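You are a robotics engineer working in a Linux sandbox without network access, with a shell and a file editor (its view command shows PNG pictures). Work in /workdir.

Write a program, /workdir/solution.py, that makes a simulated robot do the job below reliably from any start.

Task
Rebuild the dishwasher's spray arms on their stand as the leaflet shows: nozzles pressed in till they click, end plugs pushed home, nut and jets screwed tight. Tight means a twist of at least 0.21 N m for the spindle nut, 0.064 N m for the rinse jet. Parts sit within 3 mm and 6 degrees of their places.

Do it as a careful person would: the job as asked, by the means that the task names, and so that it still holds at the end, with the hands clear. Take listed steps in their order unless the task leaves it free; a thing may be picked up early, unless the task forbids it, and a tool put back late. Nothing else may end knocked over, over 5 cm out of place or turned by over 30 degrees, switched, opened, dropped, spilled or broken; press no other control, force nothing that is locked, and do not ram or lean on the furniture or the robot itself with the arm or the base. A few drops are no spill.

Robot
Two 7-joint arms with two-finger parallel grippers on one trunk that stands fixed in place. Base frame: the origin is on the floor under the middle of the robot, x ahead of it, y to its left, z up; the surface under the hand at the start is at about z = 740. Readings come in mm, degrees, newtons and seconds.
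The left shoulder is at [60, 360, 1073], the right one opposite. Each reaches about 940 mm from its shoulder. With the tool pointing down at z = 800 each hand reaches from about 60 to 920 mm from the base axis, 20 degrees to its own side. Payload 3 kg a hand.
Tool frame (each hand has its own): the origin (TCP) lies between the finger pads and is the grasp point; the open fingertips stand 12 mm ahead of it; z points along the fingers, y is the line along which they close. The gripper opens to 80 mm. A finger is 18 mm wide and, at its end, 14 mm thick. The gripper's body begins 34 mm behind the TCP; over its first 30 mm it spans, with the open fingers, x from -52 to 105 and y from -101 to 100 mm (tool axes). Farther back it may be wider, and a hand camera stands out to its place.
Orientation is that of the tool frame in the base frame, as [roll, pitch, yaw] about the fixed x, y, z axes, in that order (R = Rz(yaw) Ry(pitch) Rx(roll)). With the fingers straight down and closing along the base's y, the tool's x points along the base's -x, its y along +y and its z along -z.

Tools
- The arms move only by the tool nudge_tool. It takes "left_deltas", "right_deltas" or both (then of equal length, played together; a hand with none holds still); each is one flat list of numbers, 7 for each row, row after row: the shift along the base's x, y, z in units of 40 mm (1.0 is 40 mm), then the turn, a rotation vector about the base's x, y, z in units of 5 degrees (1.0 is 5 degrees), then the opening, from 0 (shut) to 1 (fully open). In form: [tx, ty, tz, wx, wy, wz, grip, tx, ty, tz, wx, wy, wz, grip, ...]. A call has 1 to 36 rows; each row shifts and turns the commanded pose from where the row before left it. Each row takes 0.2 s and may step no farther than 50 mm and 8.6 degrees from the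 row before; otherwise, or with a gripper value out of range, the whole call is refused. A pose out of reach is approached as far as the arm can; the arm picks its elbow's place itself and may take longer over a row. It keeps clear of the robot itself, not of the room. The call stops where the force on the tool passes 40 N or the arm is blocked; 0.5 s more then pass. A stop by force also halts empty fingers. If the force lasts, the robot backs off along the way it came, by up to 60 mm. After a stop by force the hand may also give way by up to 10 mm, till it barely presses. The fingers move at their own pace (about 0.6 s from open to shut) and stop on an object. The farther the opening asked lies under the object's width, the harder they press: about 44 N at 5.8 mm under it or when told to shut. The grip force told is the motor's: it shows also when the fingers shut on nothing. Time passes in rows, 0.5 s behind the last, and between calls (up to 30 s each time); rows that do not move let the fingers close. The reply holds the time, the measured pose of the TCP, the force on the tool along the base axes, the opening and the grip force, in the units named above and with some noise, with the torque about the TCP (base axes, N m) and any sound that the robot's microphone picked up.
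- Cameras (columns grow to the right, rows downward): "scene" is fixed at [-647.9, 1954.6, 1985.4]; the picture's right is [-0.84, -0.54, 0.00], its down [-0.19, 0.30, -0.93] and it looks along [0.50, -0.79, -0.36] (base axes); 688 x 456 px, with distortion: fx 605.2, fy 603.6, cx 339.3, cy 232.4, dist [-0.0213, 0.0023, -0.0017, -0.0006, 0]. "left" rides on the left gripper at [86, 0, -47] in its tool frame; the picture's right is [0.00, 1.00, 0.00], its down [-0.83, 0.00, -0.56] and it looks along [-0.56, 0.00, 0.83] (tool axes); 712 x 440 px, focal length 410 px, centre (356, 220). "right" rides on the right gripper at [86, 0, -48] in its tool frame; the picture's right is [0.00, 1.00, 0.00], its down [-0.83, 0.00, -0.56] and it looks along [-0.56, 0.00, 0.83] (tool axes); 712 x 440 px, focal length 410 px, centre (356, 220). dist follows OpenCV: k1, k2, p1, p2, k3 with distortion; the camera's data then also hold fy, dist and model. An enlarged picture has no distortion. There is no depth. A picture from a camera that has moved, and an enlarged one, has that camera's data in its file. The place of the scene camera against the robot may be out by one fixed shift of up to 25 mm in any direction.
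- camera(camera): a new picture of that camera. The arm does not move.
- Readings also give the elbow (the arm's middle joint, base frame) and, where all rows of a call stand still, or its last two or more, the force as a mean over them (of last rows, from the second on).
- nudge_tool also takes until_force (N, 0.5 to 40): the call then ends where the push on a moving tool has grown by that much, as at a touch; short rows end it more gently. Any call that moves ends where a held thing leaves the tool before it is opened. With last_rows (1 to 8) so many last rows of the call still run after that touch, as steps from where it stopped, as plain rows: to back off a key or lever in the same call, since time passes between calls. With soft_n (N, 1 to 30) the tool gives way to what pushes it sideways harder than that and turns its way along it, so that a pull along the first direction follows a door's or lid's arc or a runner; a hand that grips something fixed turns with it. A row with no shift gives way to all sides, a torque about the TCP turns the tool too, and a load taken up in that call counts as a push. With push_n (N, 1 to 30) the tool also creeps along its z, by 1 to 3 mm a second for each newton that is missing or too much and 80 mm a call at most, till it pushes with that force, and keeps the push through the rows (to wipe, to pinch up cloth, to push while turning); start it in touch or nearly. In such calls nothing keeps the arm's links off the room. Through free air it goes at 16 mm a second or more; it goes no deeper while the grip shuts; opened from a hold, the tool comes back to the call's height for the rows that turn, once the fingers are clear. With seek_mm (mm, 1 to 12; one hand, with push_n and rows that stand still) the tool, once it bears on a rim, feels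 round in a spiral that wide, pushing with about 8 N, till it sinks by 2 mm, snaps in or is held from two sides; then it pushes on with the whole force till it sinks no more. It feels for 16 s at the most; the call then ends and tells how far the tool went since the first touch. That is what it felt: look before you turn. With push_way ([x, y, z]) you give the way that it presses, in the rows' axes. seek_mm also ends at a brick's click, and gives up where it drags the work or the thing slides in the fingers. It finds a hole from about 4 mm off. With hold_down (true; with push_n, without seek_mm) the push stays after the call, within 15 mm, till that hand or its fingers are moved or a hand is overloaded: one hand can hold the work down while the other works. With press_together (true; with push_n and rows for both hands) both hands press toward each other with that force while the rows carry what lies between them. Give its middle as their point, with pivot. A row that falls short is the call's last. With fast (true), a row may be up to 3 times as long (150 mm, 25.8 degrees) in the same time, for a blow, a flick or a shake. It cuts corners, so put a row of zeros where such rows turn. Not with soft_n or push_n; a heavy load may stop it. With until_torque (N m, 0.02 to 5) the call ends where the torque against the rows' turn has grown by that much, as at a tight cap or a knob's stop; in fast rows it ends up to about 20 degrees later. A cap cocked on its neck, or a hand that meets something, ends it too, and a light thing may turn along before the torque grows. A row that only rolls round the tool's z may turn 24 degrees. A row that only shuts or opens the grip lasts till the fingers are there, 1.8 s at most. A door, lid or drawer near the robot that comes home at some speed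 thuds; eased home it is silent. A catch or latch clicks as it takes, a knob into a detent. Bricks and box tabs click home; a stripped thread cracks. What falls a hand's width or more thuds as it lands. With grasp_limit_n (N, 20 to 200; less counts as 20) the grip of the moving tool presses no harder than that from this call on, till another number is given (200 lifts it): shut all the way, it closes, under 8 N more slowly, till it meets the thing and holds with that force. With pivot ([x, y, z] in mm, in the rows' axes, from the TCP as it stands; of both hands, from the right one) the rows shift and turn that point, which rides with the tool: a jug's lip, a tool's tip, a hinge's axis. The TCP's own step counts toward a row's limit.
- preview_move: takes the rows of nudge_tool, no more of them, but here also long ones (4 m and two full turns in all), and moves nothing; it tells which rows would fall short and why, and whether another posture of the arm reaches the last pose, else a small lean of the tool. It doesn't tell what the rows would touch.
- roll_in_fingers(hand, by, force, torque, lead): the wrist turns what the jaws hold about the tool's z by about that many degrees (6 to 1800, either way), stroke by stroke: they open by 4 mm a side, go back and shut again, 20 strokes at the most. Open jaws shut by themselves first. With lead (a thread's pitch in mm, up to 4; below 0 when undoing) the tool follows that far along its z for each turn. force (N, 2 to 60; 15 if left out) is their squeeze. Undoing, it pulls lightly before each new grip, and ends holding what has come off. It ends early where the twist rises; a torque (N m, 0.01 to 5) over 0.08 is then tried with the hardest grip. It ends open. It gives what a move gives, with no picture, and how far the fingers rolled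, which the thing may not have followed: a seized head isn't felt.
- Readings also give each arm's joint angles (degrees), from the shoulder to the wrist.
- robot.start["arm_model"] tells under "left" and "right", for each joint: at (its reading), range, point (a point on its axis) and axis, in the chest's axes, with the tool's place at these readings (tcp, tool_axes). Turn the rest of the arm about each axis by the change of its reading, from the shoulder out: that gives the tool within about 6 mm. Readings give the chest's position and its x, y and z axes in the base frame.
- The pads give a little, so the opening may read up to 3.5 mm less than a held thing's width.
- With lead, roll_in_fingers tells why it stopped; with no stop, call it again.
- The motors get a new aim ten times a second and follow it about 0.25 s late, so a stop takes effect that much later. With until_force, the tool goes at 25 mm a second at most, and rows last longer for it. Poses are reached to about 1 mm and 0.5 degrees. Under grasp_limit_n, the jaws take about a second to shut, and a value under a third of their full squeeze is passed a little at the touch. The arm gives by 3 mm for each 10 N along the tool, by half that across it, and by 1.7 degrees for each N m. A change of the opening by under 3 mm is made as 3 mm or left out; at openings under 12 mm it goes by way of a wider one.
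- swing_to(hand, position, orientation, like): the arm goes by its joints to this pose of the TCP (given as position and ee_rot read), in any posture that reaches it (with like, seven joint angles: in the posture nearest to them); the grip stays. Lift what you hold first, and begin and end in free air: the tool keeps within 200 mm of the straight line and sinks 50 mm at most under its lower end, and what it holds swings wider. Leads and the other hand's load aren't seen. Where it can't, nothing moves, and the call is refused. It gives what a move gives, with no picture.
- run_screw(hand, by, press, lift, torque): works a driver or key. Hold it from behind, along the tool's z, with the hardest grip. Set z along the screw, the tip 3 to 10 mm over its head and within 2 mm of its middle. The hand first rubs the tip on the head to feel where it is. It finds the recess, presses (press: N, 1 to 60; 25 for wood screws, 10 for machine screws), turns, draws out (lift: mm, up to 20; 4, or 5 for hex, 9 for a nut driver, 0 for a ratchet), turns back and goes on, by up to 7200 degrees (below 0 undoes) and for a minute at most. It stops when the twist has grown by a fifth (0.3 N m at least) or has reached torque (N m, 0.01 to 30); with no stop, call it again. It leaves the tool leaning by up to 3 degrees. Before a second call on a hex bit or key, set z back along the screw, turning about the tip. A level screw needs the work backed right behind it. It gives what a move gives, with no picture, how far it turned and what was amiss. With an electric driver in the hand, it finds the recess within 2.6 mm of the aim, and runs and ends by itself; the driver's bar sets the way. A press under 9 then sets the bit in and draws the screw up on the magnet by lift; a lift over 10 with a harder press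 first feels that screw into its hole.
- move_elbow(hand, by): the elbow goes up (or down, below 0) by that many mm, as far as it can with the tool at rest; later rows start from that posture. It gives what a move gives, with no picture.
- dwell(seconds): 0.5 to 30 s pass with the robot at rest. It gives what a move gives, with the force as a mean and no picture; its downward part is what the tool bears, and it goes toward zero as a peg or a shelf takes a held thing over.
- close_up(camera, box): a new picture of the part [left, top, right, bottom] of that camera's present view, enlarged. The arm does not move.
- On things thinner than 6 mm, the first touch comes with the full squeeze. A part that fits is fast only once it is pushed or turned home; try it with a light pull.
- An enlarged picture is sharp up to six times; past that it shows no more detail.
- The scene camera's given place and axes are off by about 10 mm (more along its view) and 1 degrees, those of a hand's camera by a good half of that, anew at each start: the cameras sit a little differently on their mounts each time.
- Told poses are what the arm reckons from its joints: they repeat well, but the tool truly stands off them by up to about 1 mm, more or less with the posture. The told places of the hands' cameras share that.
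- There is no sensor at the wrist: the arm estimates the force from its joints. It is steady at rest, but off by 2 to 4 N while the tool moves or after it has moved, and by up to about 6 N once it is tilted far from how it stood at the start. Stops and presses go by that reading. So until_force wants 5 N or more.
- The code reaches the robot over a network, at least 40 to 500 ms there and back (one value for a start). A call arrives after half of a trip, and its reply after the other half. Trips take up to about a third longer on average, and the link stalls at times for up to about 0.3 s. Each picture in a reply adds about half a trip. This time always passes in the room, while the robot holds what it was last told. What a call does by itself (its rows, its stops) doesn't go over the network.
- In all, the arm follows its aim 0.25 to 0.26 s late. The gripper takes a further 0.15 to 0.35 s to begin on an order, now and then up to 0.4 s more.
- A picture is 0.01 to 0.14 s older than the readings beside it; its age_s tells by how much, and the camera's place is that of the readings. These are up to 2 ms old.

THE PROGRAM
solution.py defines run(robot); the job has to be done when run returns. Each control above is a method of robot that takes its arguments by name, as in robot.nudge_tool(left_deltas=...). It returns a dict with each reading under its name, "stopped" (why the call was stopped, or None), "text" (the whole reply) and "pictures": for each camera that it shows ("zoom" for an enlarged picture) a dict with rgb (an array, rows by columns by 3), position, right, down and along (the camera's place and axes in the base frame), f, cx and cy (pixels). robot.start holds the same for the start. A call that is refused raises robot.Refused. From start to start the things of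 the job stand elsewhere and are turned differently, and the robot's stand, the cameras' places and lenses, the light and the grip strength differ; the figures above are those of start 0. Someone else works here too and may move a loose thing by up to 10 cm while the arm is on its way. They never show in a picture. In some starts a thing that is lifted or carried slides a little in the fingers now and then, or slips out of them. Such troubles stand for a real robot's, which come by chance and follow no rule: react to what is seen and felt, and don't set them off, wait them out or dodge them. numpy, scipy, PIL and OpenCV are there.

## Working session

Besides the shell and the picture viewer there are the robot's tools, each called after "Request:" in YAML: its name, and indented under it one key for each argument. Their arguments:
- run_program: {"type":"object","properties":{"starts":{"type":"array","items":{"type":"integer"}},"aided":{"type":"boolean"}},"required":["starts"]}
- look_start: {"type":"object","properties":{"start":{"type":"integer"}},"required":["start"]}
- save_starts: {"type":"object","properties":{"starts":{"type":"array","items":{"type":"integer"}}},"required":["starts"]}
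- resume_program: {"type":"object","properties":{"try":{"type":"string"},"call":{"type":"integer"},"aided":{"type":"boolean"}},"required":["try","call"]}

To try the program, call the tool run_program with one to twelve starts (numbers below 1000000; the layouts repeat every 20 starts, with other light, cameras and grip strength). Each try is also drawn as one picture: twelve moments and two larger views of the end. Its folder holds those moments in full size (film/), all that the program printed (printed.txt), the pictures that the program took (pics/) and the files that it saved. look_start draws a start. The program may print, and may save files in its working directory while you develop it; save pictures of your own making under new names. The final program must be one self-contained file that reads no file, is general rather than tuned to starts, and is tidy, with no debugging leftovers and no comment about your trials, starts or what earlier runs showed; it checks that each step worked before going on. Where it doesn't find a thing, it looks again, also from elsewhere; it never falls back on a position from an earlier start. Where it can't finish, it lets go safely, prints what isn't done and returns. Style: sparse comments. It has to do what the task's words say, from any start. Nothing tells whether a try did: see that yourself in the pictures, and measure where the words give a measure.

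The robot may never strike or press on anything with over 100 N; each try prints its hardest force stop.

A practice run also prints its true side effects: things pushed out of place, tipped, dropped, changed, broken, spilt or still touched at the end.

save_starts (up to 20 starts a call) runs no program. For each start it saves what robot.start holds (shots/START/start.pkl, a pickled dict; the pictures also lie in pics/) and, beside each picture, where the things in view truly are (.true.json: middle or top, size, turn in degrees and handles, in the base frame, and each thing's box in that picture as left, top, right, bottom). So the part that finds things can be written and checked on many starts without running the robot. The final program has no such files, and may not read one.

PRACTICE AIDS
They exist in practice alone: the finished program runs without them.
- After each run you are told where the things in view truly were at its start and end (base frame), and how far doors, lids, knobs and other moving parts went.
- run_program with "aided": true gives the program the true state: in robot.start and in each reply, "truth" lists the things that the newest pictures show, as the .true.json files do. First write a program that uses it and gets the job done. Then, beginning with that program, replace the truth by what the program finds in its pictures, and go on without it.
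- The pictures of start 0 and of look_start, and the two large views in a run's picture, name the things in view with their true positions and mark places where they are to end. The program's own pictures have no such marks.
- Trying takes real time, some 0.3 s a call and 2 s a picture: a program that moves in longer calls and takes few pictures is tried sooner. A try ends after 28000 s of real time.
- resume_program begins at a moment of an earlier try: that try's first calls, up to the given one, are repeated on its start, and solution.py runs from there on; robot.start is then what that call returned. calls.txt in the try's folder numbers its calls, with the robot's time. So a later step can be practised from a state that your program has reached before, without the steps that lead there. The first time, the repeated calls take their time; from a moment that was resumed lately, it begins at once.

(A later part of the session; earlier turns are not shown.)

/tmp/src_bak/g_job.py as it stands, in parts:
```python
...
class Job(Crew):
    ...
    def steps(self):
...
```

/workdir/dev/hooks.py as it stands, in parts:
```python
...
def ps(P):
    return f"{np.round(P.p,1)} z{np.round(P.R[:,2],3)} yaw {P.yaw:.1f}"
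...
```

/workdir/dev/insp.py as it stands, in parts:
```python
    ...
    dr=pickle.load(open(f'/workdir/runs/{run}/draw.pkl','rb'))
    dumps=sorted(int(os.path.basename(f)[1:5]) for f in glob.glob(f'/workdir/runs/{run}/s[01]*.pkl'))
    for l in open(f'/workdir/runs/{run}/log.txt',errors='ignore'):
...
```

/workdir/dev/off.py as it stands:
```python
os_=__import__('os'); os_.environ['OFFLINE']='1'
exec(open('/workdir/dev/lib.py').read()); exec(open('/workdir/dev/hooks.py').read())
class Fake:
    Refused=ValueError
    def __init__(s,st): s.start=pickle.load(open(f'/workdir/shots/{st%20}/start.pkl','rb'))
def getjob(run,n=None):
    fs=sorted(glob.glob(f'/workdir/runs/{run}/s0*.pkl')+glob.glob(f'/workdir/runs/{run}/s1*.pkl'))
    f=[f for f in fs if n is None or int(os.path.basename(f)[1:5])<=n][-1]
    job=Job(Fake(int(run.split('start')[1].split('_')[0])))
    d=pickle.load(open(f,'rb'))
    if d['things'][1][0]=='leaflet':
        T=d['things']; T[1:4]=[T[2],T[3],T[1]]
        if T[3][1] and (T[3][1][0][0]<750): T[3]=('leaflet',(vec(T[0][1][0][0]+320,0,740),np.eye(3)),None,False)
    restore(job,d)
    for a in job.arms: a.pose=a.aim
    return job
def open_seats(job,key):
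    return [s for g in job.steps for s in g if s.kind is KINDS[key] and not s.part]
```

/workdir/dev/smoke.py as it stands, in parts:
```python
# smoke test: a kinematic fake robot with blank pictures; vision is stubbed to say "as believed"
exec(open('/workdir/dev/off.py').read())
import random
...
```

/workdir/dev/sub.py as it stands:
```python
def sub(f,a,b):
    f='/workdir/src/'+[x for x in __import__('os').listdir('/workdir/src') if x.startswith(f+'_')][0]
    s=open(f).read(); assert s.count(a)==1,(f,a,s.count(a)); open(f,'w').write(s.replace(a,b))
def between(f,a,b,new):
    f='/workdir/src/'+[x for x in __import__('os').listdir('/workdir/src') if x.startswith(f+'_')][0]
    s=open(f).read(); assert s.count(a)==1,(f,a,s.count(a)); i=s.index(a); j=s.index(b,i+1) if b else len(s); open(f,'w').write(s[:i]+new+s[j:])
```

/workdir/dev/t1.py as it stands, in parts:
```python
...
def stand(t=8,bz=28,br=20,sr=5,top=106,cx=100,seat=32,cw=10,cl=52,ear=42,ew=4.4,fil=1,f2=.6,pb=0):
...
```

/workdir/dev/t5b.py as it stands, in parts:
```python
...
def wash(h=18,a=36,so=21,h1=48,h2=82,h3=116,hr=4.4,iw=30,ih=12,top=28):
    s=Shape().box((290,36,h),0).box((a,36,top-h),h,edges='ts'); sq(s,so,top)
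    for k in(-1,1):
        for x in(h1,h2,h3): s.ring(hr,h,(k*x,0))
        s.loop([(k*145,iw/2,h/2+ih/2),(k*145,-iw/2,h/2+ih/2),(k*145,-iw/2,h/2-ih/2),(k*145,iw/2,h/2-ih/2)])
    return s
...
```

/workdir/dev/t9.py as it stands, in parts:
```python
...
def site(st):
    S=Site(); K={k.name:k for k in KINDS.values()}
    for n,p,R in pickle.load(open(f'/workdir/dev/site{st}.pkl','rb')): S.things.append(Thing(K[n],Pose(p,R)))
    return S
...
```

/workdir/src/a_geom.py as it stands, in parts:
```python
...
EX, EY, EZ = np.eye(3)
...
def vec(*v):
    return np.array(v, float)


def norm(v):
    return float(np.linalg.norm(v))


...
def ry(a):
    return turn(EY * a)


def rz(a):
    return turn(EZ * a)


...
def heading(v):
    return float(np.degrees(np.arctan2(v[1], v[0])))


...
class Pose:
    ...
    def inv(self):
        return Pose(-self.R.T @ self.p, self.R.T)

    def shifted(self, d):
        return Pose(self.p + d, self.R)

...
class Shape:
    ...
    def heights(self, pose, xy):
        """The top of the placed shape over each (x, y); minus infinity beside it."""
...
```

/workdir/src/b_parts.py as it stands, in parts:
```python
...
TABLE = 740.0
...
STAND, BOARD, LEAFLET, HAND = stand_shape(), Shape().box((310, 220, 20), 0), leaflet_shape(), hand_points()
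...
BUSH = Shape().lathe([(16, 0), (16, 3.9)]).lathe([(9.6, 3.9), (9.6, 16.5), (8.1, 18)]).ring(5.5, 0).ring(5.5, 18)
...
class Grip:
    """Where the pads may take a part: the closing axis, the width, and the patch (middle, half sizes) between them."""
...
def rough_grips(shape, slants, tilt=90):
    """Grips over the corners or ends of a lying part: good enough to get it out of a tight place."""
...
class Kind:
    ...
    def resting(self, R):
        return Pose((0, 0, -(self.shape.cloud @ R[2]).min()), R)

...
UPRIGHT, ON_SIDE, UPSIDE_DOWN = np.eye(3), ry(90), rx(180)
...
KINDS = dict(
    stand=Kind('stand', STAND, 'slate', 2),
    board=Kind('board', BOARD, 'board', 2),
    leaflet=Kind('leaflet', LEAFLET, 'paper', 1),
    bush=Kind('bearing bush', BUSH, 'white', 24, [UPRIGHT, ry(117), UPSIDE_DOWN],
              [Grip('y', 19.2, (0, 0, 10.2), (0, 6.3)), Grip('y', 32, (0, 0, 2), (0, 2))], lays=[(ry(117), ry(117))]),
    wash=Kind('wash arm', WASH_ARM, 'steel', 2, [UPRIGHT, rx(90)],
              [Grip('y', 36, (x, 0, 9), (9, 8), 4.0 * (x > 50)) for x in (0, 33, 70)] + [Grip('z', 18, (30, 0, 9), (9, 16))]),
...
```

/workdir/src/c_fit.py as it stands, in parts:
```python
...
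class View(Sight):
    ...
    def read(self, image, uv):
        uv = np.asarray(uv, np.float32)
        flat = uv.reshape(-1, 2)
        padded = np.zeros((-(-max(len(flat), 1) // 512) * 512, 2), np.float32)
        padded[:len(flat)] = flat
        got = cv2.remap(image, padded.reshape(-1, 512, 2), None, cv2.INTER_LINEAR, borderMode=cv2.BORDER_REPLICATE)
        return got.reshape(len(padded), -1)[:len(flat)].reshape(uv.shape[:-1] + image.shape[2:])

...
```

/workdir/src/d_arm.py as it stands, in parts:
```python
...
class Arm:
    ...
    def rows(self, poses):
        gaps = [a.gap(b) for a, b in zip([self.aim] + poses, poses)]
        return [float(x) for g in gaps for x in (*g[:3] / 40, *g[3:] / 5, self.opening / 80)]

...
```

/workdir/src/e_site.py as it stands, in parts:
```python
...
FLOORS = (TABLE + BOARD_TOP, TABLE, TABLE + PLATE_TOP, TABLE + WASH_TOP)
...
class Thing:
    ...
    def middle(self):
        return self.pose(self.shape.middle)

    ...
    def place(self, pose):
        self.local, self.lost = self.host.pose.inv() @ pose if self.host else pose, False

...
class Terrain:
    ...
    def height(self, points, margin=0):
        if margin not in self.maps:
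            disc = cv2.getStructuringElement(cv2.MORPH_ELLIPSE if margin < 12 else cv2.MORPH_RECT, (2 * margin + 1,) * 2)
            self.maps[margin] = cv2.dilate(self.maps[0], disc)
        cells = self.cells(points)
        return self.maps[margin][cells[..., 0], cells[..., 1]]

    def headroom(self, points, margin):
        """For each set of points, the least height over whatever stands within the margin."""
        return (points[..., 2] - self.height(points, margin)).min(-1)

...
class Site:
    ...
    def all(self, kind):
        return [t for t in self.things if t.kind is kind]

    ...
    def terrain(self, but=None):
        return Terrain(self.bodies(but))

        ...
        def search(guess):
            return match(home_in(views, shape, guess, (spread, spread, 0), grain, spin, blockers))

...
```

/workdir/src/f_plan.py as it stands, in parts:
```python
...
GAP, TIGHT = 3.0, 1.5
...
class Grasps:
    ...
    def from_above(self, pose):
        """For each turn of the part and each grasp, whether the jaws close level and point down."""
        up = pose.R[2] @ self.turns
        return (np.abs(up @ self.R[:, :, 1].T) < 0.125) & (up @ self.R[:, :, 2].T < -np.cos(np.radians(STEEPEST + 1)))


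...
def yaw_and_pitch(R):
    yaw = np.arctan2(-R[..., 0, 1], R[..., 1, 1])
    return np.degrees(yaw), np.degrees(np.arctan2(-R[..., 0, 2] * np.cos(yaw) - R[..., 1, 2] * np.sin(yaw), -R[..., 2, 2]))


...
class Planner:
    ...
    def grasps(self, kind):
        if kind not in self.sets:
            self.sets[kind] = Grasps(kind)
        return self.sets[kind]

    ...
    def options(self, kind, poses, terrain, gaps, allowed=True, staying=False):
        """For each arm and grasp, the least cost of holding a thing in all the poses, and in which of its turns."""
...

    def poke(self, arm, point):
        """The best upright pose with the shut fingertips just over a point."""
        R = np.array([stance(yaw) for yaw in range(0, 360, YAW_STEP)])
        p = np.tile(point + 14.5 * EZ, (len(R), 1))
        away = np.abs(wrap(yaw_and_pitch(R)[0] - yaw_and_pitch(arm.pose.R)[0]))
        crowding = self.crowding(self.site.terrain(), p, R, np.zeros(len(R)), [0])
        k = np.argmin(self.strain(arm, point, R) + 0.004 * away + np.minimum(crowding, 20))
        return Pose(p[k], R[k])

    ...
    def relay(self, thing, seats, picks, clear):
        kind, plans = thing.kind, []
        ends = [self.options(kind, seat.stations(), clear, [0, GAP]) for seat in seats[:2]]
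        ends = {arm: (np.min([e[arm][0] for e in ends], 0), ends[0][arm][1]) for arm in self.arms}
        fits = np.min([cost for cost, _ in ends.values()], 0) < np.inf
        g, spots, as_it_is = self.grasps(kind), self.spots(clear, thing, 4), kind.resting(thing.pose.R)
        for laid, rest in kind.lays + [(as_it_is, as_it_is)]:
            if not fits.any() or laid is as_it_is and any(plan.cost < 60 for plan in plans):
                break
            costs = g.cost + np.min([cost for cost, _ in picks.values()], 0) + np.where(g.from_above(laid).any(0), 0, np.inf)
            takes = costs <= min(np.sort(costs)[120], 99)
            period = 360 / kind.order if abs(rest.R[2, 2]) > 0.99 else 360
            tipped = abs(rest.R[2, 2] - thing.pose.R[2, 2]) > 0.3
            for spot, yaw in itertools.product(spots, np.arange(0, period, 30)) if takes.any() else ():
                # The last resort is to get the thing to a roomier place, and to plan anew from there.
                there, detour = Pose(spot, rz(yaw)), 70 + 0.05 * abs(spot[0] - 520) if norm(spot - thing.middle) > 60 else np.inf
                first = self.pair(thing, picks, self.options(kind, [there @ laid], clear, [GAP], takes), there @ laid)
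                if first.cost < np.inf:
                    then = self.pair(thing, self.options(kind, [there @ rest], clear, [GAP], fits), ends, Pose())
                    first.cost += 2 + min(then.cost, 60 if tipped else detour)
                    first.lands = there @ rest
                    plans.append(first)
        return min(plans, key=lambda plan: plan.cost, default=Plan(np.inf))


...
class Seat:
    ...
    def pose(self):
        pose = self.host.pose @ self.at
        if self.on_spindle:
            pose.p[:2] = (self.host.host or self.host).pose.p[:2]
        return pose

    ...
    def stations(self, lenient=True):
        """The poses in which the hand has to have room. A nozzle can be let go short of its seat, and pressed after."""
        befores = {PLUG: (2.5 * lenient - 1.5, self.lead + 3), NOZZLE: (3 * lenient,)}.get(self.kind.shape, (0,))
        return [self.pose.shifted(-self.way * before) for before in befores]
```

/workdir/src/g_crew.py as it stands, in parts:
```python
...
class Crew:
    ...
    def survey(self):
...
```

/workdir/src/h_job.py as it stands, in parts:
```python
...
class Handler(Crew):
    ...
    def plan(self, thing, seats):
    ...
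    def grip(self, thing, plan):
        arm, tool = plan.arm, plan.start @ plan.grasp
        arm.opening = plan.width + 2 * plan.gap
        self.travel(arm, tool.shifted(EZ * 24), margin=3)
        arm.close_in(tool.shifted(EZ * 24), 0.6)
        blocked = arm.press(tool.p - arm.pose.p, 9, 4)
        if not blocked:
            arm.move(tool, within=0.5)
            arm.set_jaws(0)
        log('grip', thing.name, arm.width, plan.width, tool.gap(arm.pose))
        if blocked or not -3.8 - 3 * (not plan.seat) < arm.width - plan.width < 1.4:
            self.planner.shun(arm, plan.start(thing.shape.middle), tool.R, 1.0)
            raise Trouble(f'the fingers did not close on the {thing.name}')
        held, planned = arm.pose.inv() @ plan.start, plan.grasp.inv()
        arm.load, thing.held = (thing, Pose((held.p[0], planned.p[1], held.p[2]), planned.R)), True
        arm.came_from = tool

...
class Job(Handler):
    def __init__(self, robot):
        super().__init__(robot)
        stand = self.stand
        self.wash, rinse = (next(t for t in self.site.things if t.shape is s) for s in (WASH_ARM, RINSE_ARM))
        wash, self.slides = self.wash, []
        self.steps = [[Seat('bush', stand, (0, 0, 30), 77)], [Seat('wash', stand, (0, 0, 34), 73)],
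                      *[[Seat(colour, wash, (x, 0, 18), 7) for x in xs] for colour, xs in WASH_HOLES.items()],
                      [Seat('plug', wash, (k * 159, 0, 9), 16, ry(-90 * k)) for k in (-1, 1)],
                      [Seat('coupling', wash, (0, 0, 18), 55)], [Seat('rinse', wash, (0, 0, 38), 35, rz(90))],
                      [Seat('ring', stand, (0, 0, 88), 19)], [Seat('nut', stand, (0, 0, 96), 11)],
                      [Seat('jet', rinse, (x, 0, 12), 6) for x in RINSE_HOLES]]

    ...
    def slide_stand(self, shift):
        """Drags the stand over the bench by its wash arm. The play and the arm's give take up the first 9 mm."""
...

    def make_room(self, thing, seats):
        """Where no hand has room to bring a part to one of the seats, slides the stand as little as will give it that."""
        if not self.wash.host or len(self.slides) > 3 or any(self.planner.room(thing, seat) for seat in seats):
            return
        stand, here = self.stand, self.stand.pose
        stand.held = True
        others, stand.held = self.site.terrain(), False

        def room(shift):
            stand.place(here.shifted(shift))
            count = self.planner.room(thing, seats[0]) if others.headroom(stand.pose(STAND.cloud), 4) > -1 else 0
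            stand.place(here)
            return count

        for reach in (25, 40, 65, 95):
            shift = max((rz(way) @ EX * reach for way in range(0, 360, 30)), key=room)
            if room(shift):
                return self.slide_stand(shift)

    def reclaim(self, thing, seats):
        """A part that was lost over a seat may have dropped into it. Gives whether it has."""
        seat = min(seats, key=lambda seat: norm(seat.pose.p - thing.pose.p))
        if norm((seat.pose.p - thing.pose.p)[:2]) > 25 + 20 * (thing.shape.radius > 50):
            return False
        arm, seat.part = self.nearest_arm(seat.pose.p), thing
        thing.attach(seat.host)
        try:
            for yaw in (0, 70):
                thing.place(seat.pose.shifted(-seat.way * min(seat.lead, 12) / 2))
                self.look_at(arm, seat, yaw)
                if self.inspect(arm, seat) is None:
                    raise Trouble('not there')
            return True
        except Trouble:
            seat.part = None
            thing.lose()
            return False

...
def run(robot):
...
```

View /tmp/m.png

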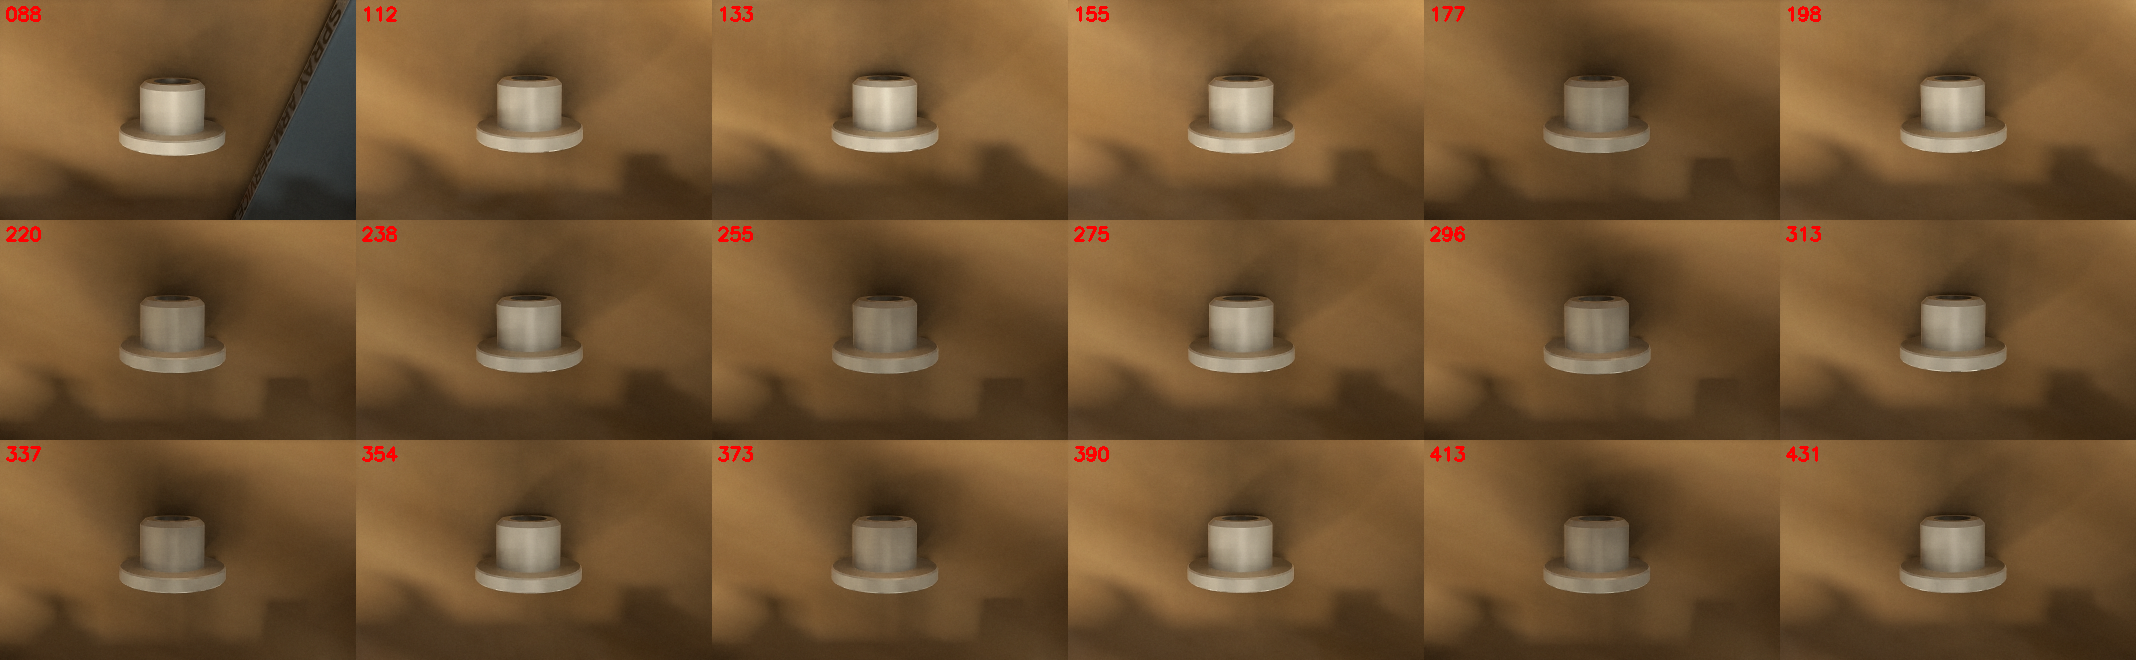

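```bash
cd /workdir; cat > /tmp/e.py <<'EOF'
exec(open('/workdir/dev/sub.py').read())
sub('b',"Grip('y', 32, (0, 0, 2), (0, 2))], lays=[(ry(117), ry(117))]),","Grip('y', 32, (0, 0, 2), (0, 2))],\n              lays=[(ry(40), UPRIGHT), (ry(117), ry(117))]),")
EOF
python3 /tmp/e.py
cat > dev/ends.py <<'EOF'
# ends.py run keys... : does the planner get every kind, from every rest and random places, to a final plan?
exec(open('/workdir/dev/off.py').read())
import random
N=int(os.environ.get('N',4))
def state_for(run,key):
    for f in sorted(glob.glob(f'/workdir/runs/{run}/s[01]*.pkl')):
        d=pickle.load(open(f,'rb'))
        order=['bush','wash','blue','red','plug','coupling','rinse','ring','nut','jet']; k=order.index(key)
        if all(done for g in d['seats'][:k] for _,done in g): return getjob(run,d['n'])
runs=sys.argv[1].split(',')
for key in sys.argv[2:]:
    kind=KINDS[key]
    for ri,rest in enumerate(kind.rests):
        if kind.stem and ri==0: continue
        out=[]
        for trial in range(N):
            random.seed(hash((ri,trial))+int(os.environ.get('SEED',0))); run=runs[(trial+ri)%len(runs)]
            job=state_for(run,key); seats=open_seats(job,key); t=[t for t in job.site.all(kind) if not t.host][0]
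            ter=job.site.terrain(but=t); src=t.middle if t.pose else job.stand.pose.p
            for _ in range(2000):
                p=src+(job.stand.pose.p-src)*random.random()+vec(random.gauss(0,40),random.gauss(0,40),0)
                floor=float(ter.height(p[None],0)[0]); pose=Pose((p[0],p[1],floor),rz(random.uniform(0,360)))@rest
                if min(abs(floor-f) for f in FLOORS[:3])<1 and ter.headroom(pose(kind.shape.cloud),1)>-0.6 and p[0]>330: break
            t.place(pose); seq=''; where=f'{run[-2:]}:{p[0]:.0f},{p[1]:.0f},{floor:.0f},{pose.yaw:.0f}'
            try:
                for k in range(6):
                    pl=job.planner.plan(t,seats)
                    seq+='F' if pl.seat else 'r'
                    if pl.seat: break
                    t.place(pl.lands)
            except Trouble as e: seq+='X'
            out.append(seq if seq[-1]=='F' else f'{seq}!({where})')
        print(key,ri,np.round(rest.R[2],2),*out,flush=True)
EOF
R=041_start65,041_start66,041_start68,041_start69,041_start72,041_start73
(N=6 timeout 560 python3 dev/ends.py $R bush coupling ring nut jet > /tmp/a.txt 2>&1 &  N=6 timeout 560 python3 dev/ends.py $R wash rinse red plug > /tmp/b.txt 2>&1; wait); cat /tmp/a.txt /tmp/b.txt
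```

```text
bush 0 [0. 0. 1.] F F F F F F
bush 1 [-0.89  0.   -0.45] rF X!(68:541,-150,740,19) rrrrrr!(69:635,-40,749,6) rrF rrrF rF
bush 2 [ 0.  0. -1.] rrrF rrrrrr!(69:527,-322,760,-1) rrrF rrrF rrrrrr!(65:576,-94,740,66) rrrrrF
coupling 0 [0. 0. 1.] F F F F F F
coupling 1 [-1.  0.  0.] F F F F rF F
coupling 2 [-0.86  0.    0.52] F F F F rF F
ring 0 [0. 0. 1.] X!(65:593,-120,740,54) X!(66:568,-106,740,-40) F X!(69:568,-215,740,42) F F
ring 1 [-1.  0.  0.] rF X!(68:580,-138,740,-161) F rrrrrr!(72:482,-172,740,77) rF rF
wash 0 [0. 0. 1.] F F F F F F
wash 1 [0. 1. 0.] X!(66:577,474,760,89) X!(68:589,252,740,6) X!(69:634,-36,749,-174) X!(72:522,158,740,1) X!(73:611,175,760,-124) X!(65:710,145,760,6)
rinse 0 [0. 0. 1.] F F F F F F
rinse 1 [0. 1. 0.] X!(66:587,-232,760,89) X!(68:594,-177,760,6) rX!(69:641,-517,760,64) X!(72:579,-264,760,101) X!(73:587,-361,760,-109) X!(65:650,-335,760,80)
rinse 2 [ 0.  0. -1.] X!(68:612,-59,740,-1) X!(69:624,-445,760,-1) X!(72:528,-82,749,-34) X!(73:687,-478,740,-16) X!(65:591,-119,740,66) X!(66:567,-214,760,-172)
red 1 [-1.  0.  0.] rF rF rF rF rF rF
red 2 [ 0.  0. -1.] rF rF rF rrF rF rF
red 3 [-0.8  0.   0.6] F F rF F rF F
plug 0 [0. 0. 1.] rF rF rrF rF rF rF
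```

```bash
cd /workdir; cat > /tmp/t.py <<'EOF'
import glob,re,pickle,numpy as np
seen=set()
for f in sorted(glob.glob('/workdir/runs/0*_start*/log.txt')):
    run=f.split('/')[3]
    if int(run[:3])<26: continue
    L=open(f,errors='ignore').read().split('\n')
    stand=None;plan=None
    for i,l in enumerate(L):
        m=re.search(r'\] (?:mount \w+ \[.*?\]|found stand) \[(.*?)\] z\[.*?\] yaw (\S+)',l)
        if m: stand=(np.array(m[1].split(),float),float(m[2]))
        m=re.search(r'\] plan (.*?) (left|right) \S+ (final|RELAY) \[(.*?)\] \[(.*?)\] \[(.*?)\]',l)
        if m: plan=m
        if 'left the tool' in l and 'TROUBLE' not in l and plan and stand:
            p=np.array(re.search(r'\} \[(.*?)\]',l)[1].split(','),float); rows=re.search(r"deltas': (\d+)",l); row=re.search(r'in row (\d+)',l)
            a,b=np.array(plan[4].split(),float),np.array(plan[6].split(),float)
            nxt=next((re.search(r'found .*? \[(.*?)\] z\[(.*?)\]',x) for x in L[i:i+250] if '] found '+plan[1] in x),None)
            key=(run.split('start')[1],plan[1],int(p[0]/10))
            if key in seen: continue
            seen.add(key)
            c,s=np.cos(np.radians(stand[1])),np.sin(np.radians(stand[1])); R=np.array([[c,s],[-s,c]])
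            q=nxt and np.array(nxt[1].split(),float)
            print(run,plan[1][:11].ljust(11),plan[3][0],f'row {row and row[1]}/{rows and rows[1]}',f'gone {np.linalg.norm(p[:2]-a[:2]):.0f} left {np.linalg.norm(p[:2]-b[:2]):.0f} z{p[2]:.0f}',nxt and f'rolled {np.linalg.norm(q[:2]-p[:2]):.0f} at {np.round(R@(q-stand[0])[:2])} z{q[2]:.0f} up {nxt[2].split()[-1]}')
EOF
python3 /tmp/t.py; cat /tmp/a.txt /tmp/b.txt | tail -n +9 | grep -v "^wash\|^rinse\|^red"
```

```text
026_start9 wash arm    f row 4/16 gone 34 left 396 z890 rolled 33 at [346. 188.] z760 up 1.
027_start19 bearing bus f row 5/16 gone 323 left 23 z935 rolled 110 at [-40.  77.] z740 up 1.
027_start24 blue nozzle f row 12/36 gone 52 left 266 z908 rolled 128 at [166. 372.] z748 up 0.
027_start27 blue nozzle R row 14/20 gone 292 left 3 z878 rolled 124 at [107. -66.] z748 up 0.
027_start30 blue nozzle f row 7/36 gone 14 left 203 z928 rolled 52 at [  79. -162.] z748 up 0.
032_start27 end plug    R row 4/31 gone 2 left 172 z882 rolled 1 at [ 129. -310.] z760 up 1.
032_start30 red nozzle  f row 10/35 gone 54 left 299 z908 rolled 48 at [299. 211.] z768 up 0.
032_start30 end plug    f row 15/21 gone 7 left 446 z948 rolled 1 at [278.  98.] z769 up 0.
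032_start30 spindle nut f row 4/14 gone 1 left 318 z888 rolled 2 at [-209. -241.] z760 up 1.
032_start48 blue nozzle f row 4/36 gone 16 left 411 z894 rolled 22 at [191. 375.] z768 up 0.
032_start48 end plug    f row 11/18 gone 238 left 125 z878 rolled 33 at [-42. 106.] z749 up 0.
035_start23 square coup f row 4/4 gone 315 left 1 z888 None
035_start23 rinse arm   f row 3/34 gone 1 left 388 z886 rolled 24 at [-361.  -82.] z760 up 1.
035_start23 rinse arm   f row 3/34 gone 1 left 364 z877 rolled 10 at [-351.  -83.] z760 up 1.
035_start25 spindle nut f row 4/14 gone 1 left 313 z889 rolled 50 at [-246.  -91.] z760 up 1.
035_start35 red nozzle  f row 8/18 gone 123 left 272 z885 rolled 73 at [ 70. 293.] z768 up 0.
035_start44 blue nozzle f row 8/14 gone 121 left 96 z884 rolled 64 at [-133.  123.] z748 up 0.
038_start34 red nozzle  f row 20/33 gone 141 left 122 z899 rolled 80 at [156. -16.] z748 up 0.
038_start43 spindle nut f row 9/16 gone 162 left 174 z890 rolled 54 at [-211.  -85.] z760 up 1.
038_start47 wash arm    f row 15/18 gone 359 left 116 z891 rolled 67 at [  35. -167.] z740 up 1.
039_start55 end plug    f row 8/20 gone 116 left 275 z878 rolled 56 at [200. 328.] z769 up 0.
039_start55 rinse arm   f row 3/20 gone 0 left 382 z884 rolled 1 at [ -48. -377.] z760 up 1.
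039_start56 blue nozzle f row 15/35 gone 42 left 117 z842 rolled 135 at [214.  75.] z747 up 0.6
039_start57 square coup f row 8/12 gone 380 left 1 z851 None
039_start59 end plug    f row 7/18 gone 101 left 262 z877 rolled 50 at [126. 125.] z760 up 1.
039_start62 blue nozzle R row 16/25 gone 163 left 46 z877 rolled 28 at [ 176. -385.] z768 up 0.
041_start67 blue nozzle f row 12/24 gone 202 left 225 z886 rolled 28 at [ 150. -188.] z748 up 0.
041_start67 end plug    R row 10/18 gone 70 left 60 z797 rolled 35 at [ -29. -345.] z760 up 1.
041_start76 end plug    f row 13/24 gone 194 left 176 z876 rolled 39 at [216. 210.] z769 up 0.
plug 0 [0. 0. 1.] rF rF rrF rF rF rF
```

```bash
cd /workdir; cat > /tmp/t.py <<'EOF'
exec(open('/workdir/dev/off.py').read())
for run,x,y,z,yaw,ri in (('041_start69',635,-40,750,186,1),('041_start69',527,-322,760,-1,2),('041_start65',576,-94,740,66,2)):
    n=int(os.path.basename(glob.glob(f'/workdir/runs/{run}/s0*survey.pkl')[0])[1:5]); job=getjob(run,n)
    b=job.site.all(KINDS['bush'])[0]; seats=job.steps[0]
    print(ps(job.stand.pose),[ps(t.pose) for t in job.site.all(KINDS['board'])])
    b.place(Pose((x,y,z),rz(yaw))@b.kind.rests[ri])
    for k in range(5):
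        p=job.planner.plan(b,seats)
        print(yaw,k,p.arm.side,round(p.cost,1),'final' if p.seat else 'RELAY',np.round(yaw_and_pitch((p.start@p.grasp).R)),np.round(yaw_and_pitch((p.goal@p.grasp).R)),p.width,p.lands and ps(p.lands),flush=True)
        if p.seat: break
        b.place(p.lands)
EOF
python3 /tmp/t.py
```

```text
[604.3 -69.5 739.9] z[-0.  0.  1.] yaw 62.3 ['[ 590.8 -417.9  740. ] z[0. 0. 1.] yaw 177.3', '[596.4 249.7 740. ] z[0. 0. 1.] yaw 0.2']
186 0 left 76.6 RELAY [ 6. 10.] [30. 10.] 32.0 [475.  15. 756.] z[-0.77 -0.45 -0.45] yaw 30.0
186 1 left 76.6 RELAY [30.  3.] [30.  3.] 32.0 [570. 175. 776.] z[-0.77 -0.45 -0.45] yaw 30.0
186 2 left 76.1 RELAY [30.  3.] [30.  3.] 32.0 [480.  20. 756.] z[-0.77 -0.45 -0.45] yaw 30.0
186 3 left 76.6 RELAY [30.  3.] [30.  3.] 32.0 [570. 175. 776.] z[-0.77 -0.45 -0.45] yaw 30.0
186 4 left 76.1 RELAY [30.  3.] [30.  3.] 32.0 [480.  20. 756.] z[-0.77 -0.45 -0.45] yaw 30.0
[604.3 -69.5 739.9] z[-0.  0.  1.] yaw 62.3 ['[ 590.8 -417.9  740. ] z[0. 0. 1.] yaw 177.3', '[596.4 249.7 740. ] z[0. 0. 1.] yaw 0.2']
-1 0 right 65.9 RELAY [-31.  30.] [-150.  -33.] 32.0 [475.  15. 756.] z[-0.77 -0.45 -0.45] yaw 30.0
-1 1 left 76.6 RELAY [30.  3.] [30.  3.] 32.0 [570. 175. 776.] z[-0.77 -0.45 -0.45] yaw 30.0
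-1 2 left 76.1 RELAY [30.  3.] [30.  3.] 32.0 [480.  20. 756.] z[-0.77 -0.45 -0.45] yaw 30.0
-1 3 left 76.6 RELAY [30.  3.] [30.  3.] 32.0 [570. 175. 776.] z[-0.77 -0.45 -0.45] yaw 30.0
-1 4 left 76.1 RELAY [30.  3.] [30.  3.] 32.0 [480.  20. 756.] z[-0.77 -0.45 -0.45] yaw 30.0
[685.7 -91.7 740.1] z[-0. -0.  1.] yaw 68.5 ['[ 645.9 -392.4  740. ] z[0. 0. 1.] yaw 170.8', '[653.5 227.6 740. ] z[0. 0. 1.] yaw 177.3']
66 0 left 65.9 RELAY [ 21. -22.] [30. 41.] 32.0 [545.   0. 756.] z[-0.77 -0.45 -0.45] yaw 30.0
66 1 left 74.4 RELAY [30.  3.] [30.  3.] 32.0 [ 525. -115.  756.] z[-0.77 -0.45 -0.45] yaw 30.0
66 2 left 74.9 RELAY [30.  3.] [30.  3.] 32.0 [535.  -5. 756.] z[-0.77 -0.45 -0.45] yaw 30.0
66 3 left 74.4 RELAY [30.  3.] [30.  3.] 32.0 [ 525. -115.  756.] z[-0.77 -0.45 -0.45] yaw 30.0
66 4 left 74.9 RELAY [30.  3.] [30.  3.] 32.0 [535.  -5. 756.] z[-0.77 -0.45 -0.45] yaw 30.0
```

```bash
cd /workdir; cat > /tmp/e.py <<'EOF'
exec(open('/workdir/dev/sub.py').read())
sub('b',"Grip('y', 32, (0, 0, 2), (0, 2))],\n              lays=[(ry(40), UPRIGHT), (ry(117), ry(117))]),",
 "Grip('y', 32, (0, 0, 2), (0, 2)), *rough_grips(BUSH, (45, 90), 117)],\n              lays=[(ry(48), UPRIGHT), (ry(125), ry(117))]),")
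sub('f','''        kind, plans = thing.kind, []
        ends = [self.options(kind, seat.stations(), clear, [0, GAP]) for seat in seats[:2]]
        ends = {arm: (np.min([e[arm][0] for e in ends], 0), ends[0][arm][1]) for arm in self.arms}
        fits = np.min([cost for cost, _ in ends.values()], 0) < np.inf
        g, spots, as_it_is = self.grasps(kind), self.spots(clear, thing, 4), kind.resting(thing.pose.R)
''','''        kind, plans = thing.kind, []
        g, spots, as_it_is = self.grasps(kind), self.spots(clear, thing, 4), kind.resting(thing.pose.R)
        ends = [(0, self.options(kind, seat.stations(), clear, [0, GAP])) for seat in seats[:2]]
        # A fallen part for the spindle may have to be laid down twice: to get at it, and then to stand it up.
        if seats[0].on_spindle and thing.pose.R[2, 2] < 0.9:
            ends += [(20, self.options(kind, [Pose(spot, rz(yaw)) @ laid], clear, [GAP])) for laid, rest in kind.lays
                     if rest.R[2, 2] > 0.9 for spot in spots[:2] for yaw in range(0, 360, 360 if laid.R[2, 2] > 0.9 else 60)]
        ends = {arm: (np.min([more + e[arm][0] for more, e in ends], 0), ends[0][1][arm][1]) for arm in self.arms}
        fits = np.min([cost for cost, _ in ends.values()], 0) < np.inf
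''')
sub('f','''    def poke(self, arm, point):''','''    def takes(self, thing):
        """How many grasps can be taken on a part where it lies."""
        picks = self.options(thing.kind, [thing.pose], self.site.terrain(), [TIGHT])
        return sum(int(np.sum(cost < 10)) for cost, _ in picks.values())

    def poke(self, arm, point):''')
between('h','    def make_room(self, thing, seats):','    def reclaim(','''    def make_room(self, thing, seats):
        """Where no hand has room to take a part or to bring it to a seat, slides the stand as little as will give it that."""
        stand, here, planner = self.stand, self.stand.pose, self.planner
        if not self.wash.host or len(self.slides) > 3:
            return
        on_stand = STAND.heights(here, thing.middle[None, :2])[0] > TABLE
        hemmed_in = not (thing.host or on_stand or planner.takes(thing))
        if not hemmed_in and any(planner.room(thing, seat) for seat in seats):
            return
        stand.held = True
        others, stand.held = self.site.terrain(), False

        def room(shift):
            stand.place(here.shifted(shift))
            count = planner.room(thing, seats[0]) if others.headroom(stand.pose(STAND.cloud), 4) > -1 else 0
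            if count and hemmed_in:
                count = min(count, planner.takes(thing))
            stand.place(here)
            return count

        for reach in (25, 40, 65, 95):
            shift = max((rz(way) @ EX * reach for way in range(0, 360, 30)), key=room)
            if room(shift):
                return self.slide_stand(shift)

''')
sub('h',"-3.8 - 3 * (not plan.seat)","-3.8 - 6 * (not plan.seat)")
EOF
python3 /tmp/e.py; cat dev/sub.py | head -20; sed -n '/def make_room/,/def reclaim/p' src/h_job.py | tail -8
python3 - <<'EOF'
s=open('/workdir/dev/ends.py').read()
s=s.replace("""            try:
                for k in range(6):
""","""            def slide_stand(shift):
                global seq
                job.planner.plan(job.wash,job.steps[1]); seq+=f's{norm(shift):.0f}'; job.stand.place(job.stand.pose.shifted(shift))
            job.slide_stand=slide_stand
            try:
                for k in range(6):
                    job.make_room(t,seats)
""").replace("where=f'{run[-2:]}:{p[0]:.0f},{p[1]:.0f},{floor:.0f},{pose.yaw:.0f}'","q=job.stand.pose.inv()(p); where=f'{run[-2:]}:{p[0]:.0f},{p[1]:.0f},{floor:.0f},{heading(pose.R[:,1])-90:.0f} rel {q[0]:.0f},{q[1]:.0f}'").replace("seq[-1]=='F'","seq[-1:]=='F'")
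open('/workdir/dev/ends.py','w').write(s)
EOF
R=041_start65,041_start66,041_start68,041_start69,041_start72,041_start73
export OMP_NUM_THREADS=1 OPENBLAS_NUM_THREADS=1
(N=6 timeout 1700 python3 dev/ends.py $R bush ring > /tmp/a.txt 2>&1 &  N=6 timeout 1700 python3 dev/ends.py $R nut jet > /tmp/b.txt 2>&1; wait); cat /tmp/a.txt /tmp/b.txt
```

```text
def sub(f,a,b):
    f='/workdir/src/'+[x for x in __import__('os').listdir('/workdir/src') if x.startswith(f+'_')][0]
    s=open(f).read(); assert s.count(a)==1,(f,a,s.count(a)); open(f,'w').write(s.replace(a,b))
def between(f,a,b,new):
    f='/workdir/src/'+[x for x in __import__('os').listdir('/workdir/src') if x.startswith(f+'_')][0]
    s=open(f).read(); assert s.count(a)==1,(f,a,s.count(a)); i=s.index(a); j=s.index(b,i+1) if b else len(s); open(f,'w').write(s[:i]+new+s[j:])
            return count

        for reach in (25, 40, 65, 95):
            shift = max((rz(way) @ EX * reach for way in range(0, 360, 30)), key=room)
            if room(shift):
                return self.slide_stand(shift)

    def reclaim(self, thing, seats):
Still running in the background as job /tmp/bash_jobs.1000/6f81470d7fe6 (pid 15749).
```

```bash
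sleep 240; cat /tmp/a.txt /tmp/b.txt
```

```text
bush 0 [0. 0. 1.] F F F F F F
bush 1 [-0.89  0.   -0.45] rF rrrrrr!(68:541,-150,740,-161 rel -137,-188) rrF rF rrF rF
bush 2 [ 0.  0. -1.] rrrrrr!(68:576,-35,740,-181 rel -75,-86) rrF rrF rrrF rrF rrrF
ring 0 [0. 0. 1.] s25F s25F F s25F F F
ring 1 [-1.  0.  0.] rF X!(68:580,-138,740,-161 rel -94,-186) F rrrrrr!(72:482,-172,740,77 rel -76,150) rF rF
nut 0 [0. 0. 1.] F F F X!(69:549,-87,749,-185 rel -42,40) F F
nut 1 [-1.  0.  0.] F F X!(69:653,-59,749,-115 rel 32,-40) rF rF rF
nut 2 [ 0.  0. -1.] rF X!(69:603,22,749,-187 rel 80,42) rF rF rrF rF
jet 1 [-1.  0.  0.] rF F rF rF F rF
jet 2 [-0.81  0.    0.59] F F F X!(73:635,38,749,-99 rel -28,-36) s40rF F
```

```bash
cd /workdir; cat > /tmp/t.py <<'EOF'
exec(open('/workdir/dev/ends.py').read().split('runs=sys')[0])
for run,key,x,y,z,yaw,ri in (('041_start68','bush',541,-150,740,-161,1),('041_start72','ring',482,-172,740,77,1)):
    job=state_for(run,key)
    b=job.site.all(KINDS[key])[0]; seats=open_seats(job,key)
    print(ps(job.stand.pose),[ps(t.pose) for t in job.site.all(KINDS['board'])])
    b.place(Pose((x,y,z),rz(yaw))@b.kind.rests[ri])
    for k in range(3):
        print(np.array(job.planner.spots(job.site.terrain(but=b),b,4)).tolist())
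        p=job.planner.plan(b,seats)
        print(yaw,k,p.arm.side,round(p.cost,1),'final' if p.seat else 'RELAY',np.round(yaw_and_pitch((p.start@p.grasp).R)),np.round(yaw_and_pitch((p.goal@p.grasp).R)),p.width,p.lands and ps(p.lands),flush=True)
        if p.seat: break
        b.place(p.lands)
    g=job.planner.grasps(b.kind); clear=job.site.terrain(but=b)
    for nm,P in (('lying',b.pose),('laid',Pose(b.pose.p*(1,1,0)+EZ*(b.pose(b.shape.cloud)[:,2].min()))@b.kind.lays[min(1,len(b.kind.lays)-1)][0])):
        o=job.planner.options(b.kind,[P],clear,[GAP])
        for arm in job.arms:
            ok=o[arm][0]<np.inf
            ang=np.round(np.degrees(np.arccos(np.clip(-g.R[ok][:,2,2],-1,1))))
            print(nm,arm.side,{w:sorted(set(ang[g.width[ok]==w].astype(int).tolist())) for w in set(g.width[ok].tolist())})
EOF
python3 /tmp/t.py
```

```text
[626.5  66.8 739.6] z[ 0. -0.  1.] yaw 14.7 ['[ 630.3 -268.3  740. ] z[0. 0. 1.] yaw 17.3', '[644.9 400.1 740. ] z[0. 0. 1.] yaw 0.2']
[[500.0, -105.0, 740.0], [610.0, -75.0, 740.0], [775.0, -40.0, 740.0], [640.0, -185.0, 760.0]]
-161 0 right 29.2 RELAY [-26.   8.] [105.   2.] 30.0 [ 640. -185.  776.] z[ 0.77 -0.45 -0.45] yaw 150.0
[[775.0, -40.0, 740.0], [650.0, -65.0, 740.0], [500.0, -105.0, 740.0], [640.0, -180.0, 760.0]]
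-161 1 right 26.6 RELAY [-30.  -3.] [-30.   5.] 32.0 [ 640. -180.  776.] z[ 0.77 -0.45 -0.45] yaw 150.0
[[775.0, -40.0, 740.0], [650.0, -65.0, 740.0], [500.0, -105.0, 740.0], [640.0, -180.0, 760.0]]
-161 2 right 26.6 RELAY [-30.  -3.] [-30.   5.] 32.0 [ 640. -180.  776.] z[ 0.77 -0.45 -0.45] yaw 150.0
lying right {32.0: [68, 75, 82, 90, 97, 98, 105, 112, 113, 120, 128, 135, 142, 150, 158], 27.0: [90, 93, 97, 100, 103, 106, 109, 111, 113, 115, 116, 117], 19.2: [68, 75, 82, 90, 97, 98, 105, 112, 113, 120, 128, 135, 142, 150, 158], 30.0: [80, 83, 86, 89, 91, 94, 97, 100, 103, 106, 109, 112, 114, 117, 119, 122, 124, 127, 129, 131, 133, 135, 138, 140, 141]}
lying left {32.0: [128, 135, 142, 150], 27.0: [103, 106, 109, 111, 113, 115, 116, 117], 19.2: [128, 135, 142, 150], 30.0: [119, 122, 124, 127, 129, 131, 133, 135, 137, 138, 139, 140, 141]}
laid right {32.0: [0, 8, 15, 22, 23, 30, 38, 45, 52, 60], 19.2: [0, 8, 15, 22, 23, 30, 38, 45, 52, 60], 30.0: [39, 40, 41, 42, 43, 45, 47, 49, 51, 53, 56, 58, 61, 63, 66, 68, 71, 77, 83, 89]}
laid left {32.0: [45, 52, 60, 68, 75, 82, 90, 97, 98], 19.2: [45, 52, 60, 68, 75, 82, 90, 97, 98], 30.0: [39, 40, 41, 42, 43, 45, 47, 49, 51, 56, 61, 66, 71]}
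[515.5  -7.  739.7] z[-0.  0.  1.] yaw 141.8 ['[547.  301.1 740. ] z[0. 0. 1.] yaw 0.6', '[ 530.3 -342.7  740. ] z[0. 0. 1.] yaw 16.8']
[[455.0, -295.0, 760.0], [400.0, -170.0, 740.0], [510.0, -160.0, 740.0], [485.0, 235.0, 760.0]]
77 0 right 30.8 RELAY [77. 15.] [77. 15.] 28 [ 455. -295.  774.] z[0.23 0.97 0.  ] yaw 77.0
[[455.0, -295.0, 760.0], [400.0, -170.0, 740.0], [460.0, -405.0, 760.0], [510.0, -160.0, 740.0]]
77 1 right 30.9 RELAY [77. 15.] [77. 15.] 28 [ 455. -295.  774.] z[0.23 0.97 0.  ] yaw 77.0
[[455.0, -295.0, 760.0], [400.0, -170.0, 740.0], [460.0, -405.0, 760.0], [510.0, -160.0, 740.0]]
77 2 right 30.9 RELAY [77. 15.] [77. 15.] 28 [ 455. -295.  774.] z[0.23 0.97 0.  ] yaw 77.0
lying right {28: [38, 45, 52, 60, 68, 75, 82, 90, 97, 98, 105, 112, 113]}
lying left {28: [38, 45, 52, 60, 68, 75, 82, 90, 97, 98]}
laid right {28: [0, 8, 15, 22, 23, 30, 38]}
laid left {28: [0, 8, 15, 22, 23, 30, 38]}
```

```bash
cd /workdir; cat > /tmp/e.py <<'EOF'
exec(open('/workdir/dev/sub.py').read())
sub('f','''            takes = costs <= min(np.sort(costs)[120], 99)
            period = 360 / kind.order if abs(rest.R[2, 2]) > 0.99 else 360
''','''            takes = costs <= (99 if seats[0].on_spindle else min(np.sort(costs)[120], 99))
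            period = 360 / kind.order if abs(laid.R[2, 2]) > 0.99 else 360
''')
EOF
python3 /tmp/e.py
R=041_start65,041_start66,041_start68,041_start69,041_start72,041_start73
export OMP_NUM_THREADS=1 OPENBLAS_NUM_THREADS=1
(N=6 timeout 570 python3 dev/ends.py $R bush > /tmp/a.txt 2>&1 &  N=6 timeout 570 python3 dev/ends.py $R ring > /tmp/b.txt 2>&1; wait); cat /tmp/a.txt /tmp/b.txt
```

```text
bush 0 [0. 0. 1.] F F F F F F
ring 0 [0. 0. 1.] s25F s25F F s25F F F
ring 1 [-1.  0.  0.] rF X!(68:580,-138,740,-161 rel -94,-186) F rrF rF rF
```

```bash
cd /workdir; cat > /tmp/e.py <<'EOF'
exec(open('/workdir/dev/sub.py').read())
between('f','    def relay(self, thing, seats, picks, clear):','            tipped = abs(','''    def least(self, kind, tries, terrain, gaps):
        """For each arm and grasp, the least cost of holding a thing in one of the lists of poses."""
        options = [self.options(kind, poses, terrain, gaps) for poses in tries]
        return {arm: np.min([o[arm][0] for o in options], 0) for arm in self.arms}

    def relay(self, thing, seats, picks, clear):
        kind, plans = thing.kind, []
        g, spots, as_it_is = self.grasps(kind), self.spots(clear, thing, 4), kind.resting(thing.pose.R)
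        seated = self.least(kind, [seat.stations() for seat in seats[:2]], clear, [0, GAP])
        # A fallen part for the spindle may have to be laid down twice: to get at it, and then to stand it up.
        stood = {laid: self.least(kind, [[Pose(spot, rz(yaw)) @ laid] for spot in spots[:2] for yaw in range(0, 360, 60)], clear, [GAP])
                 for laid, rest in kind.lays if spots and seats[0].on_spindle and thing.pose.R[2, 2] < 0.9 < rest.R[2, 2]}
        ends = {arm: (np.min([seated[arm]] + [20 + s[arm] for s in stood.values()], 0), np.zeros(len(g.cost), int)) for arm in self.arms}
        fits = np.min([cost for cost, _ in ends.values()], 0) < np.inf
        for laid, rest in kind.lays + [(as_it_is, as_it_is)]:
            if not fits.any() or laid is as_it_is and any(plan.cost < 60 for plan in plans):
                break
            down = stood.get(laid) or dict.fromkeys(self.arms, np.where(g.from_above(laid).any(0), 0, np.inf))
            costs = g.cost + np.min([picks[arm][0] + down[arm] for arm in self.arms], 0)
            takes = costs <= min(np.sort(costs)[120], 99)
            period = 360 / kind.order if abs(laid.R[2, 2]) > 0.99 else 360
''')
EOF
python3 /tmp/e.py
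R=041_start65,041_start66,041_start68,041_start69,041_start72,041_start73
export OMP_NUM_THREADS=1 OPENBLAS_NUM_THREADS=1
(N=6 timeout 570 python3 dev/ends.py $R bush > /tmp/a.txt 2>&1 &  N=6 timeout 570 python3 dev/ends.py $R ring coupling > /tmp/b.txt 2>&1; wait); cat /tmp/a.txt /tmp/b.txt
```

```text
bush 0 [0. 0. 1.] F F F F F F
ring 0 [0. 0. 1.] s25F s25F F s25F F F
ring 1 [-1.  0.  0.] rF X!(68:580,-138,740,-161 rel -94,-186) F rrF rF rF
coupling 0 [0. 0. 1.] F F F F F F
coupling 1 [-1.  0.  0.] F F F F rF F
coupling 2 [-0.86  0.    0.52] F F F F rF F
```

```bash
cd /workdir; cat > /tmp/t.py <<'EOF'
exec(open('/workdir/dev/ends.py').read().split('runs=sys')[0])
import cProfile,pstats
job=state_for('041_start68','bush')
b=job.site.all(KINDS['bush'])[0]; seats=open_seats(job,'bush')
b.place(Pose((560,-80,740),rz(30))@b.kind.rests[1])
print({k:len(job.planner.grasps(KINDS[k]).cost) for k in ('bush','red','plug','nut','jet','coupling')})
pr=cProfile.Profile(); pr.enable(); p=job.planner.plan(b,seats); pr.disable()
pstats.Stats(pr).sort_stats('cumtime').print_stats(14)
EOF
OMP_NUM_THREADS=1 timeout 500 python3 /tmp/t.py | cut -c1-150
```

```text
{'bush': 14264, 'red': 18952, 'plug': 20376, 'nut': 7216, 'jet': 15448, 'coupling': 16464}
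         6818720 function calls in 107.491 seconds

   Ordered by: cumulative time
   List reduced from 250 to 14 due to restriction <14>

   ncalls  tottime  percall  cumtime  percall filename:lineno(function)
        1    0.000    0.000  107.491  107.491 /workdir/src/f_plan.py:176(plan)
      209    0.393    0.002  107.287    0.513 /workdir/src/f_plan.py:103(options)
        1    0.006    0.006  105.840  105.840 /workdir/src/f_plan.py:205(relay)
      209    2.954    0.014  100.047    0.479 /workdir/src/f_plan.py:90(crowding)
     5759    2.954    0.001   82.913    0.014 /workdir/src/e_site.py:67(headroom)
     5762   14.751    0.003   78.492    0.014 /workdir/src/e_site.py:60(height)
     5840   33.524    0.006   63.648    0.011 /workdir/src/e_site.py:57(cells)
        3    0.000    0.000   29.419    9.806 /workdir/src/f_plan.py:200(least)
     6258    0.029    0.000   23.064    0.004 {method 'clip' of 'numpy.ndarray' objects}
     5757    5.496    0.001   13.458    0.002 /workdir/src/f_plan.py:56(placed)
```

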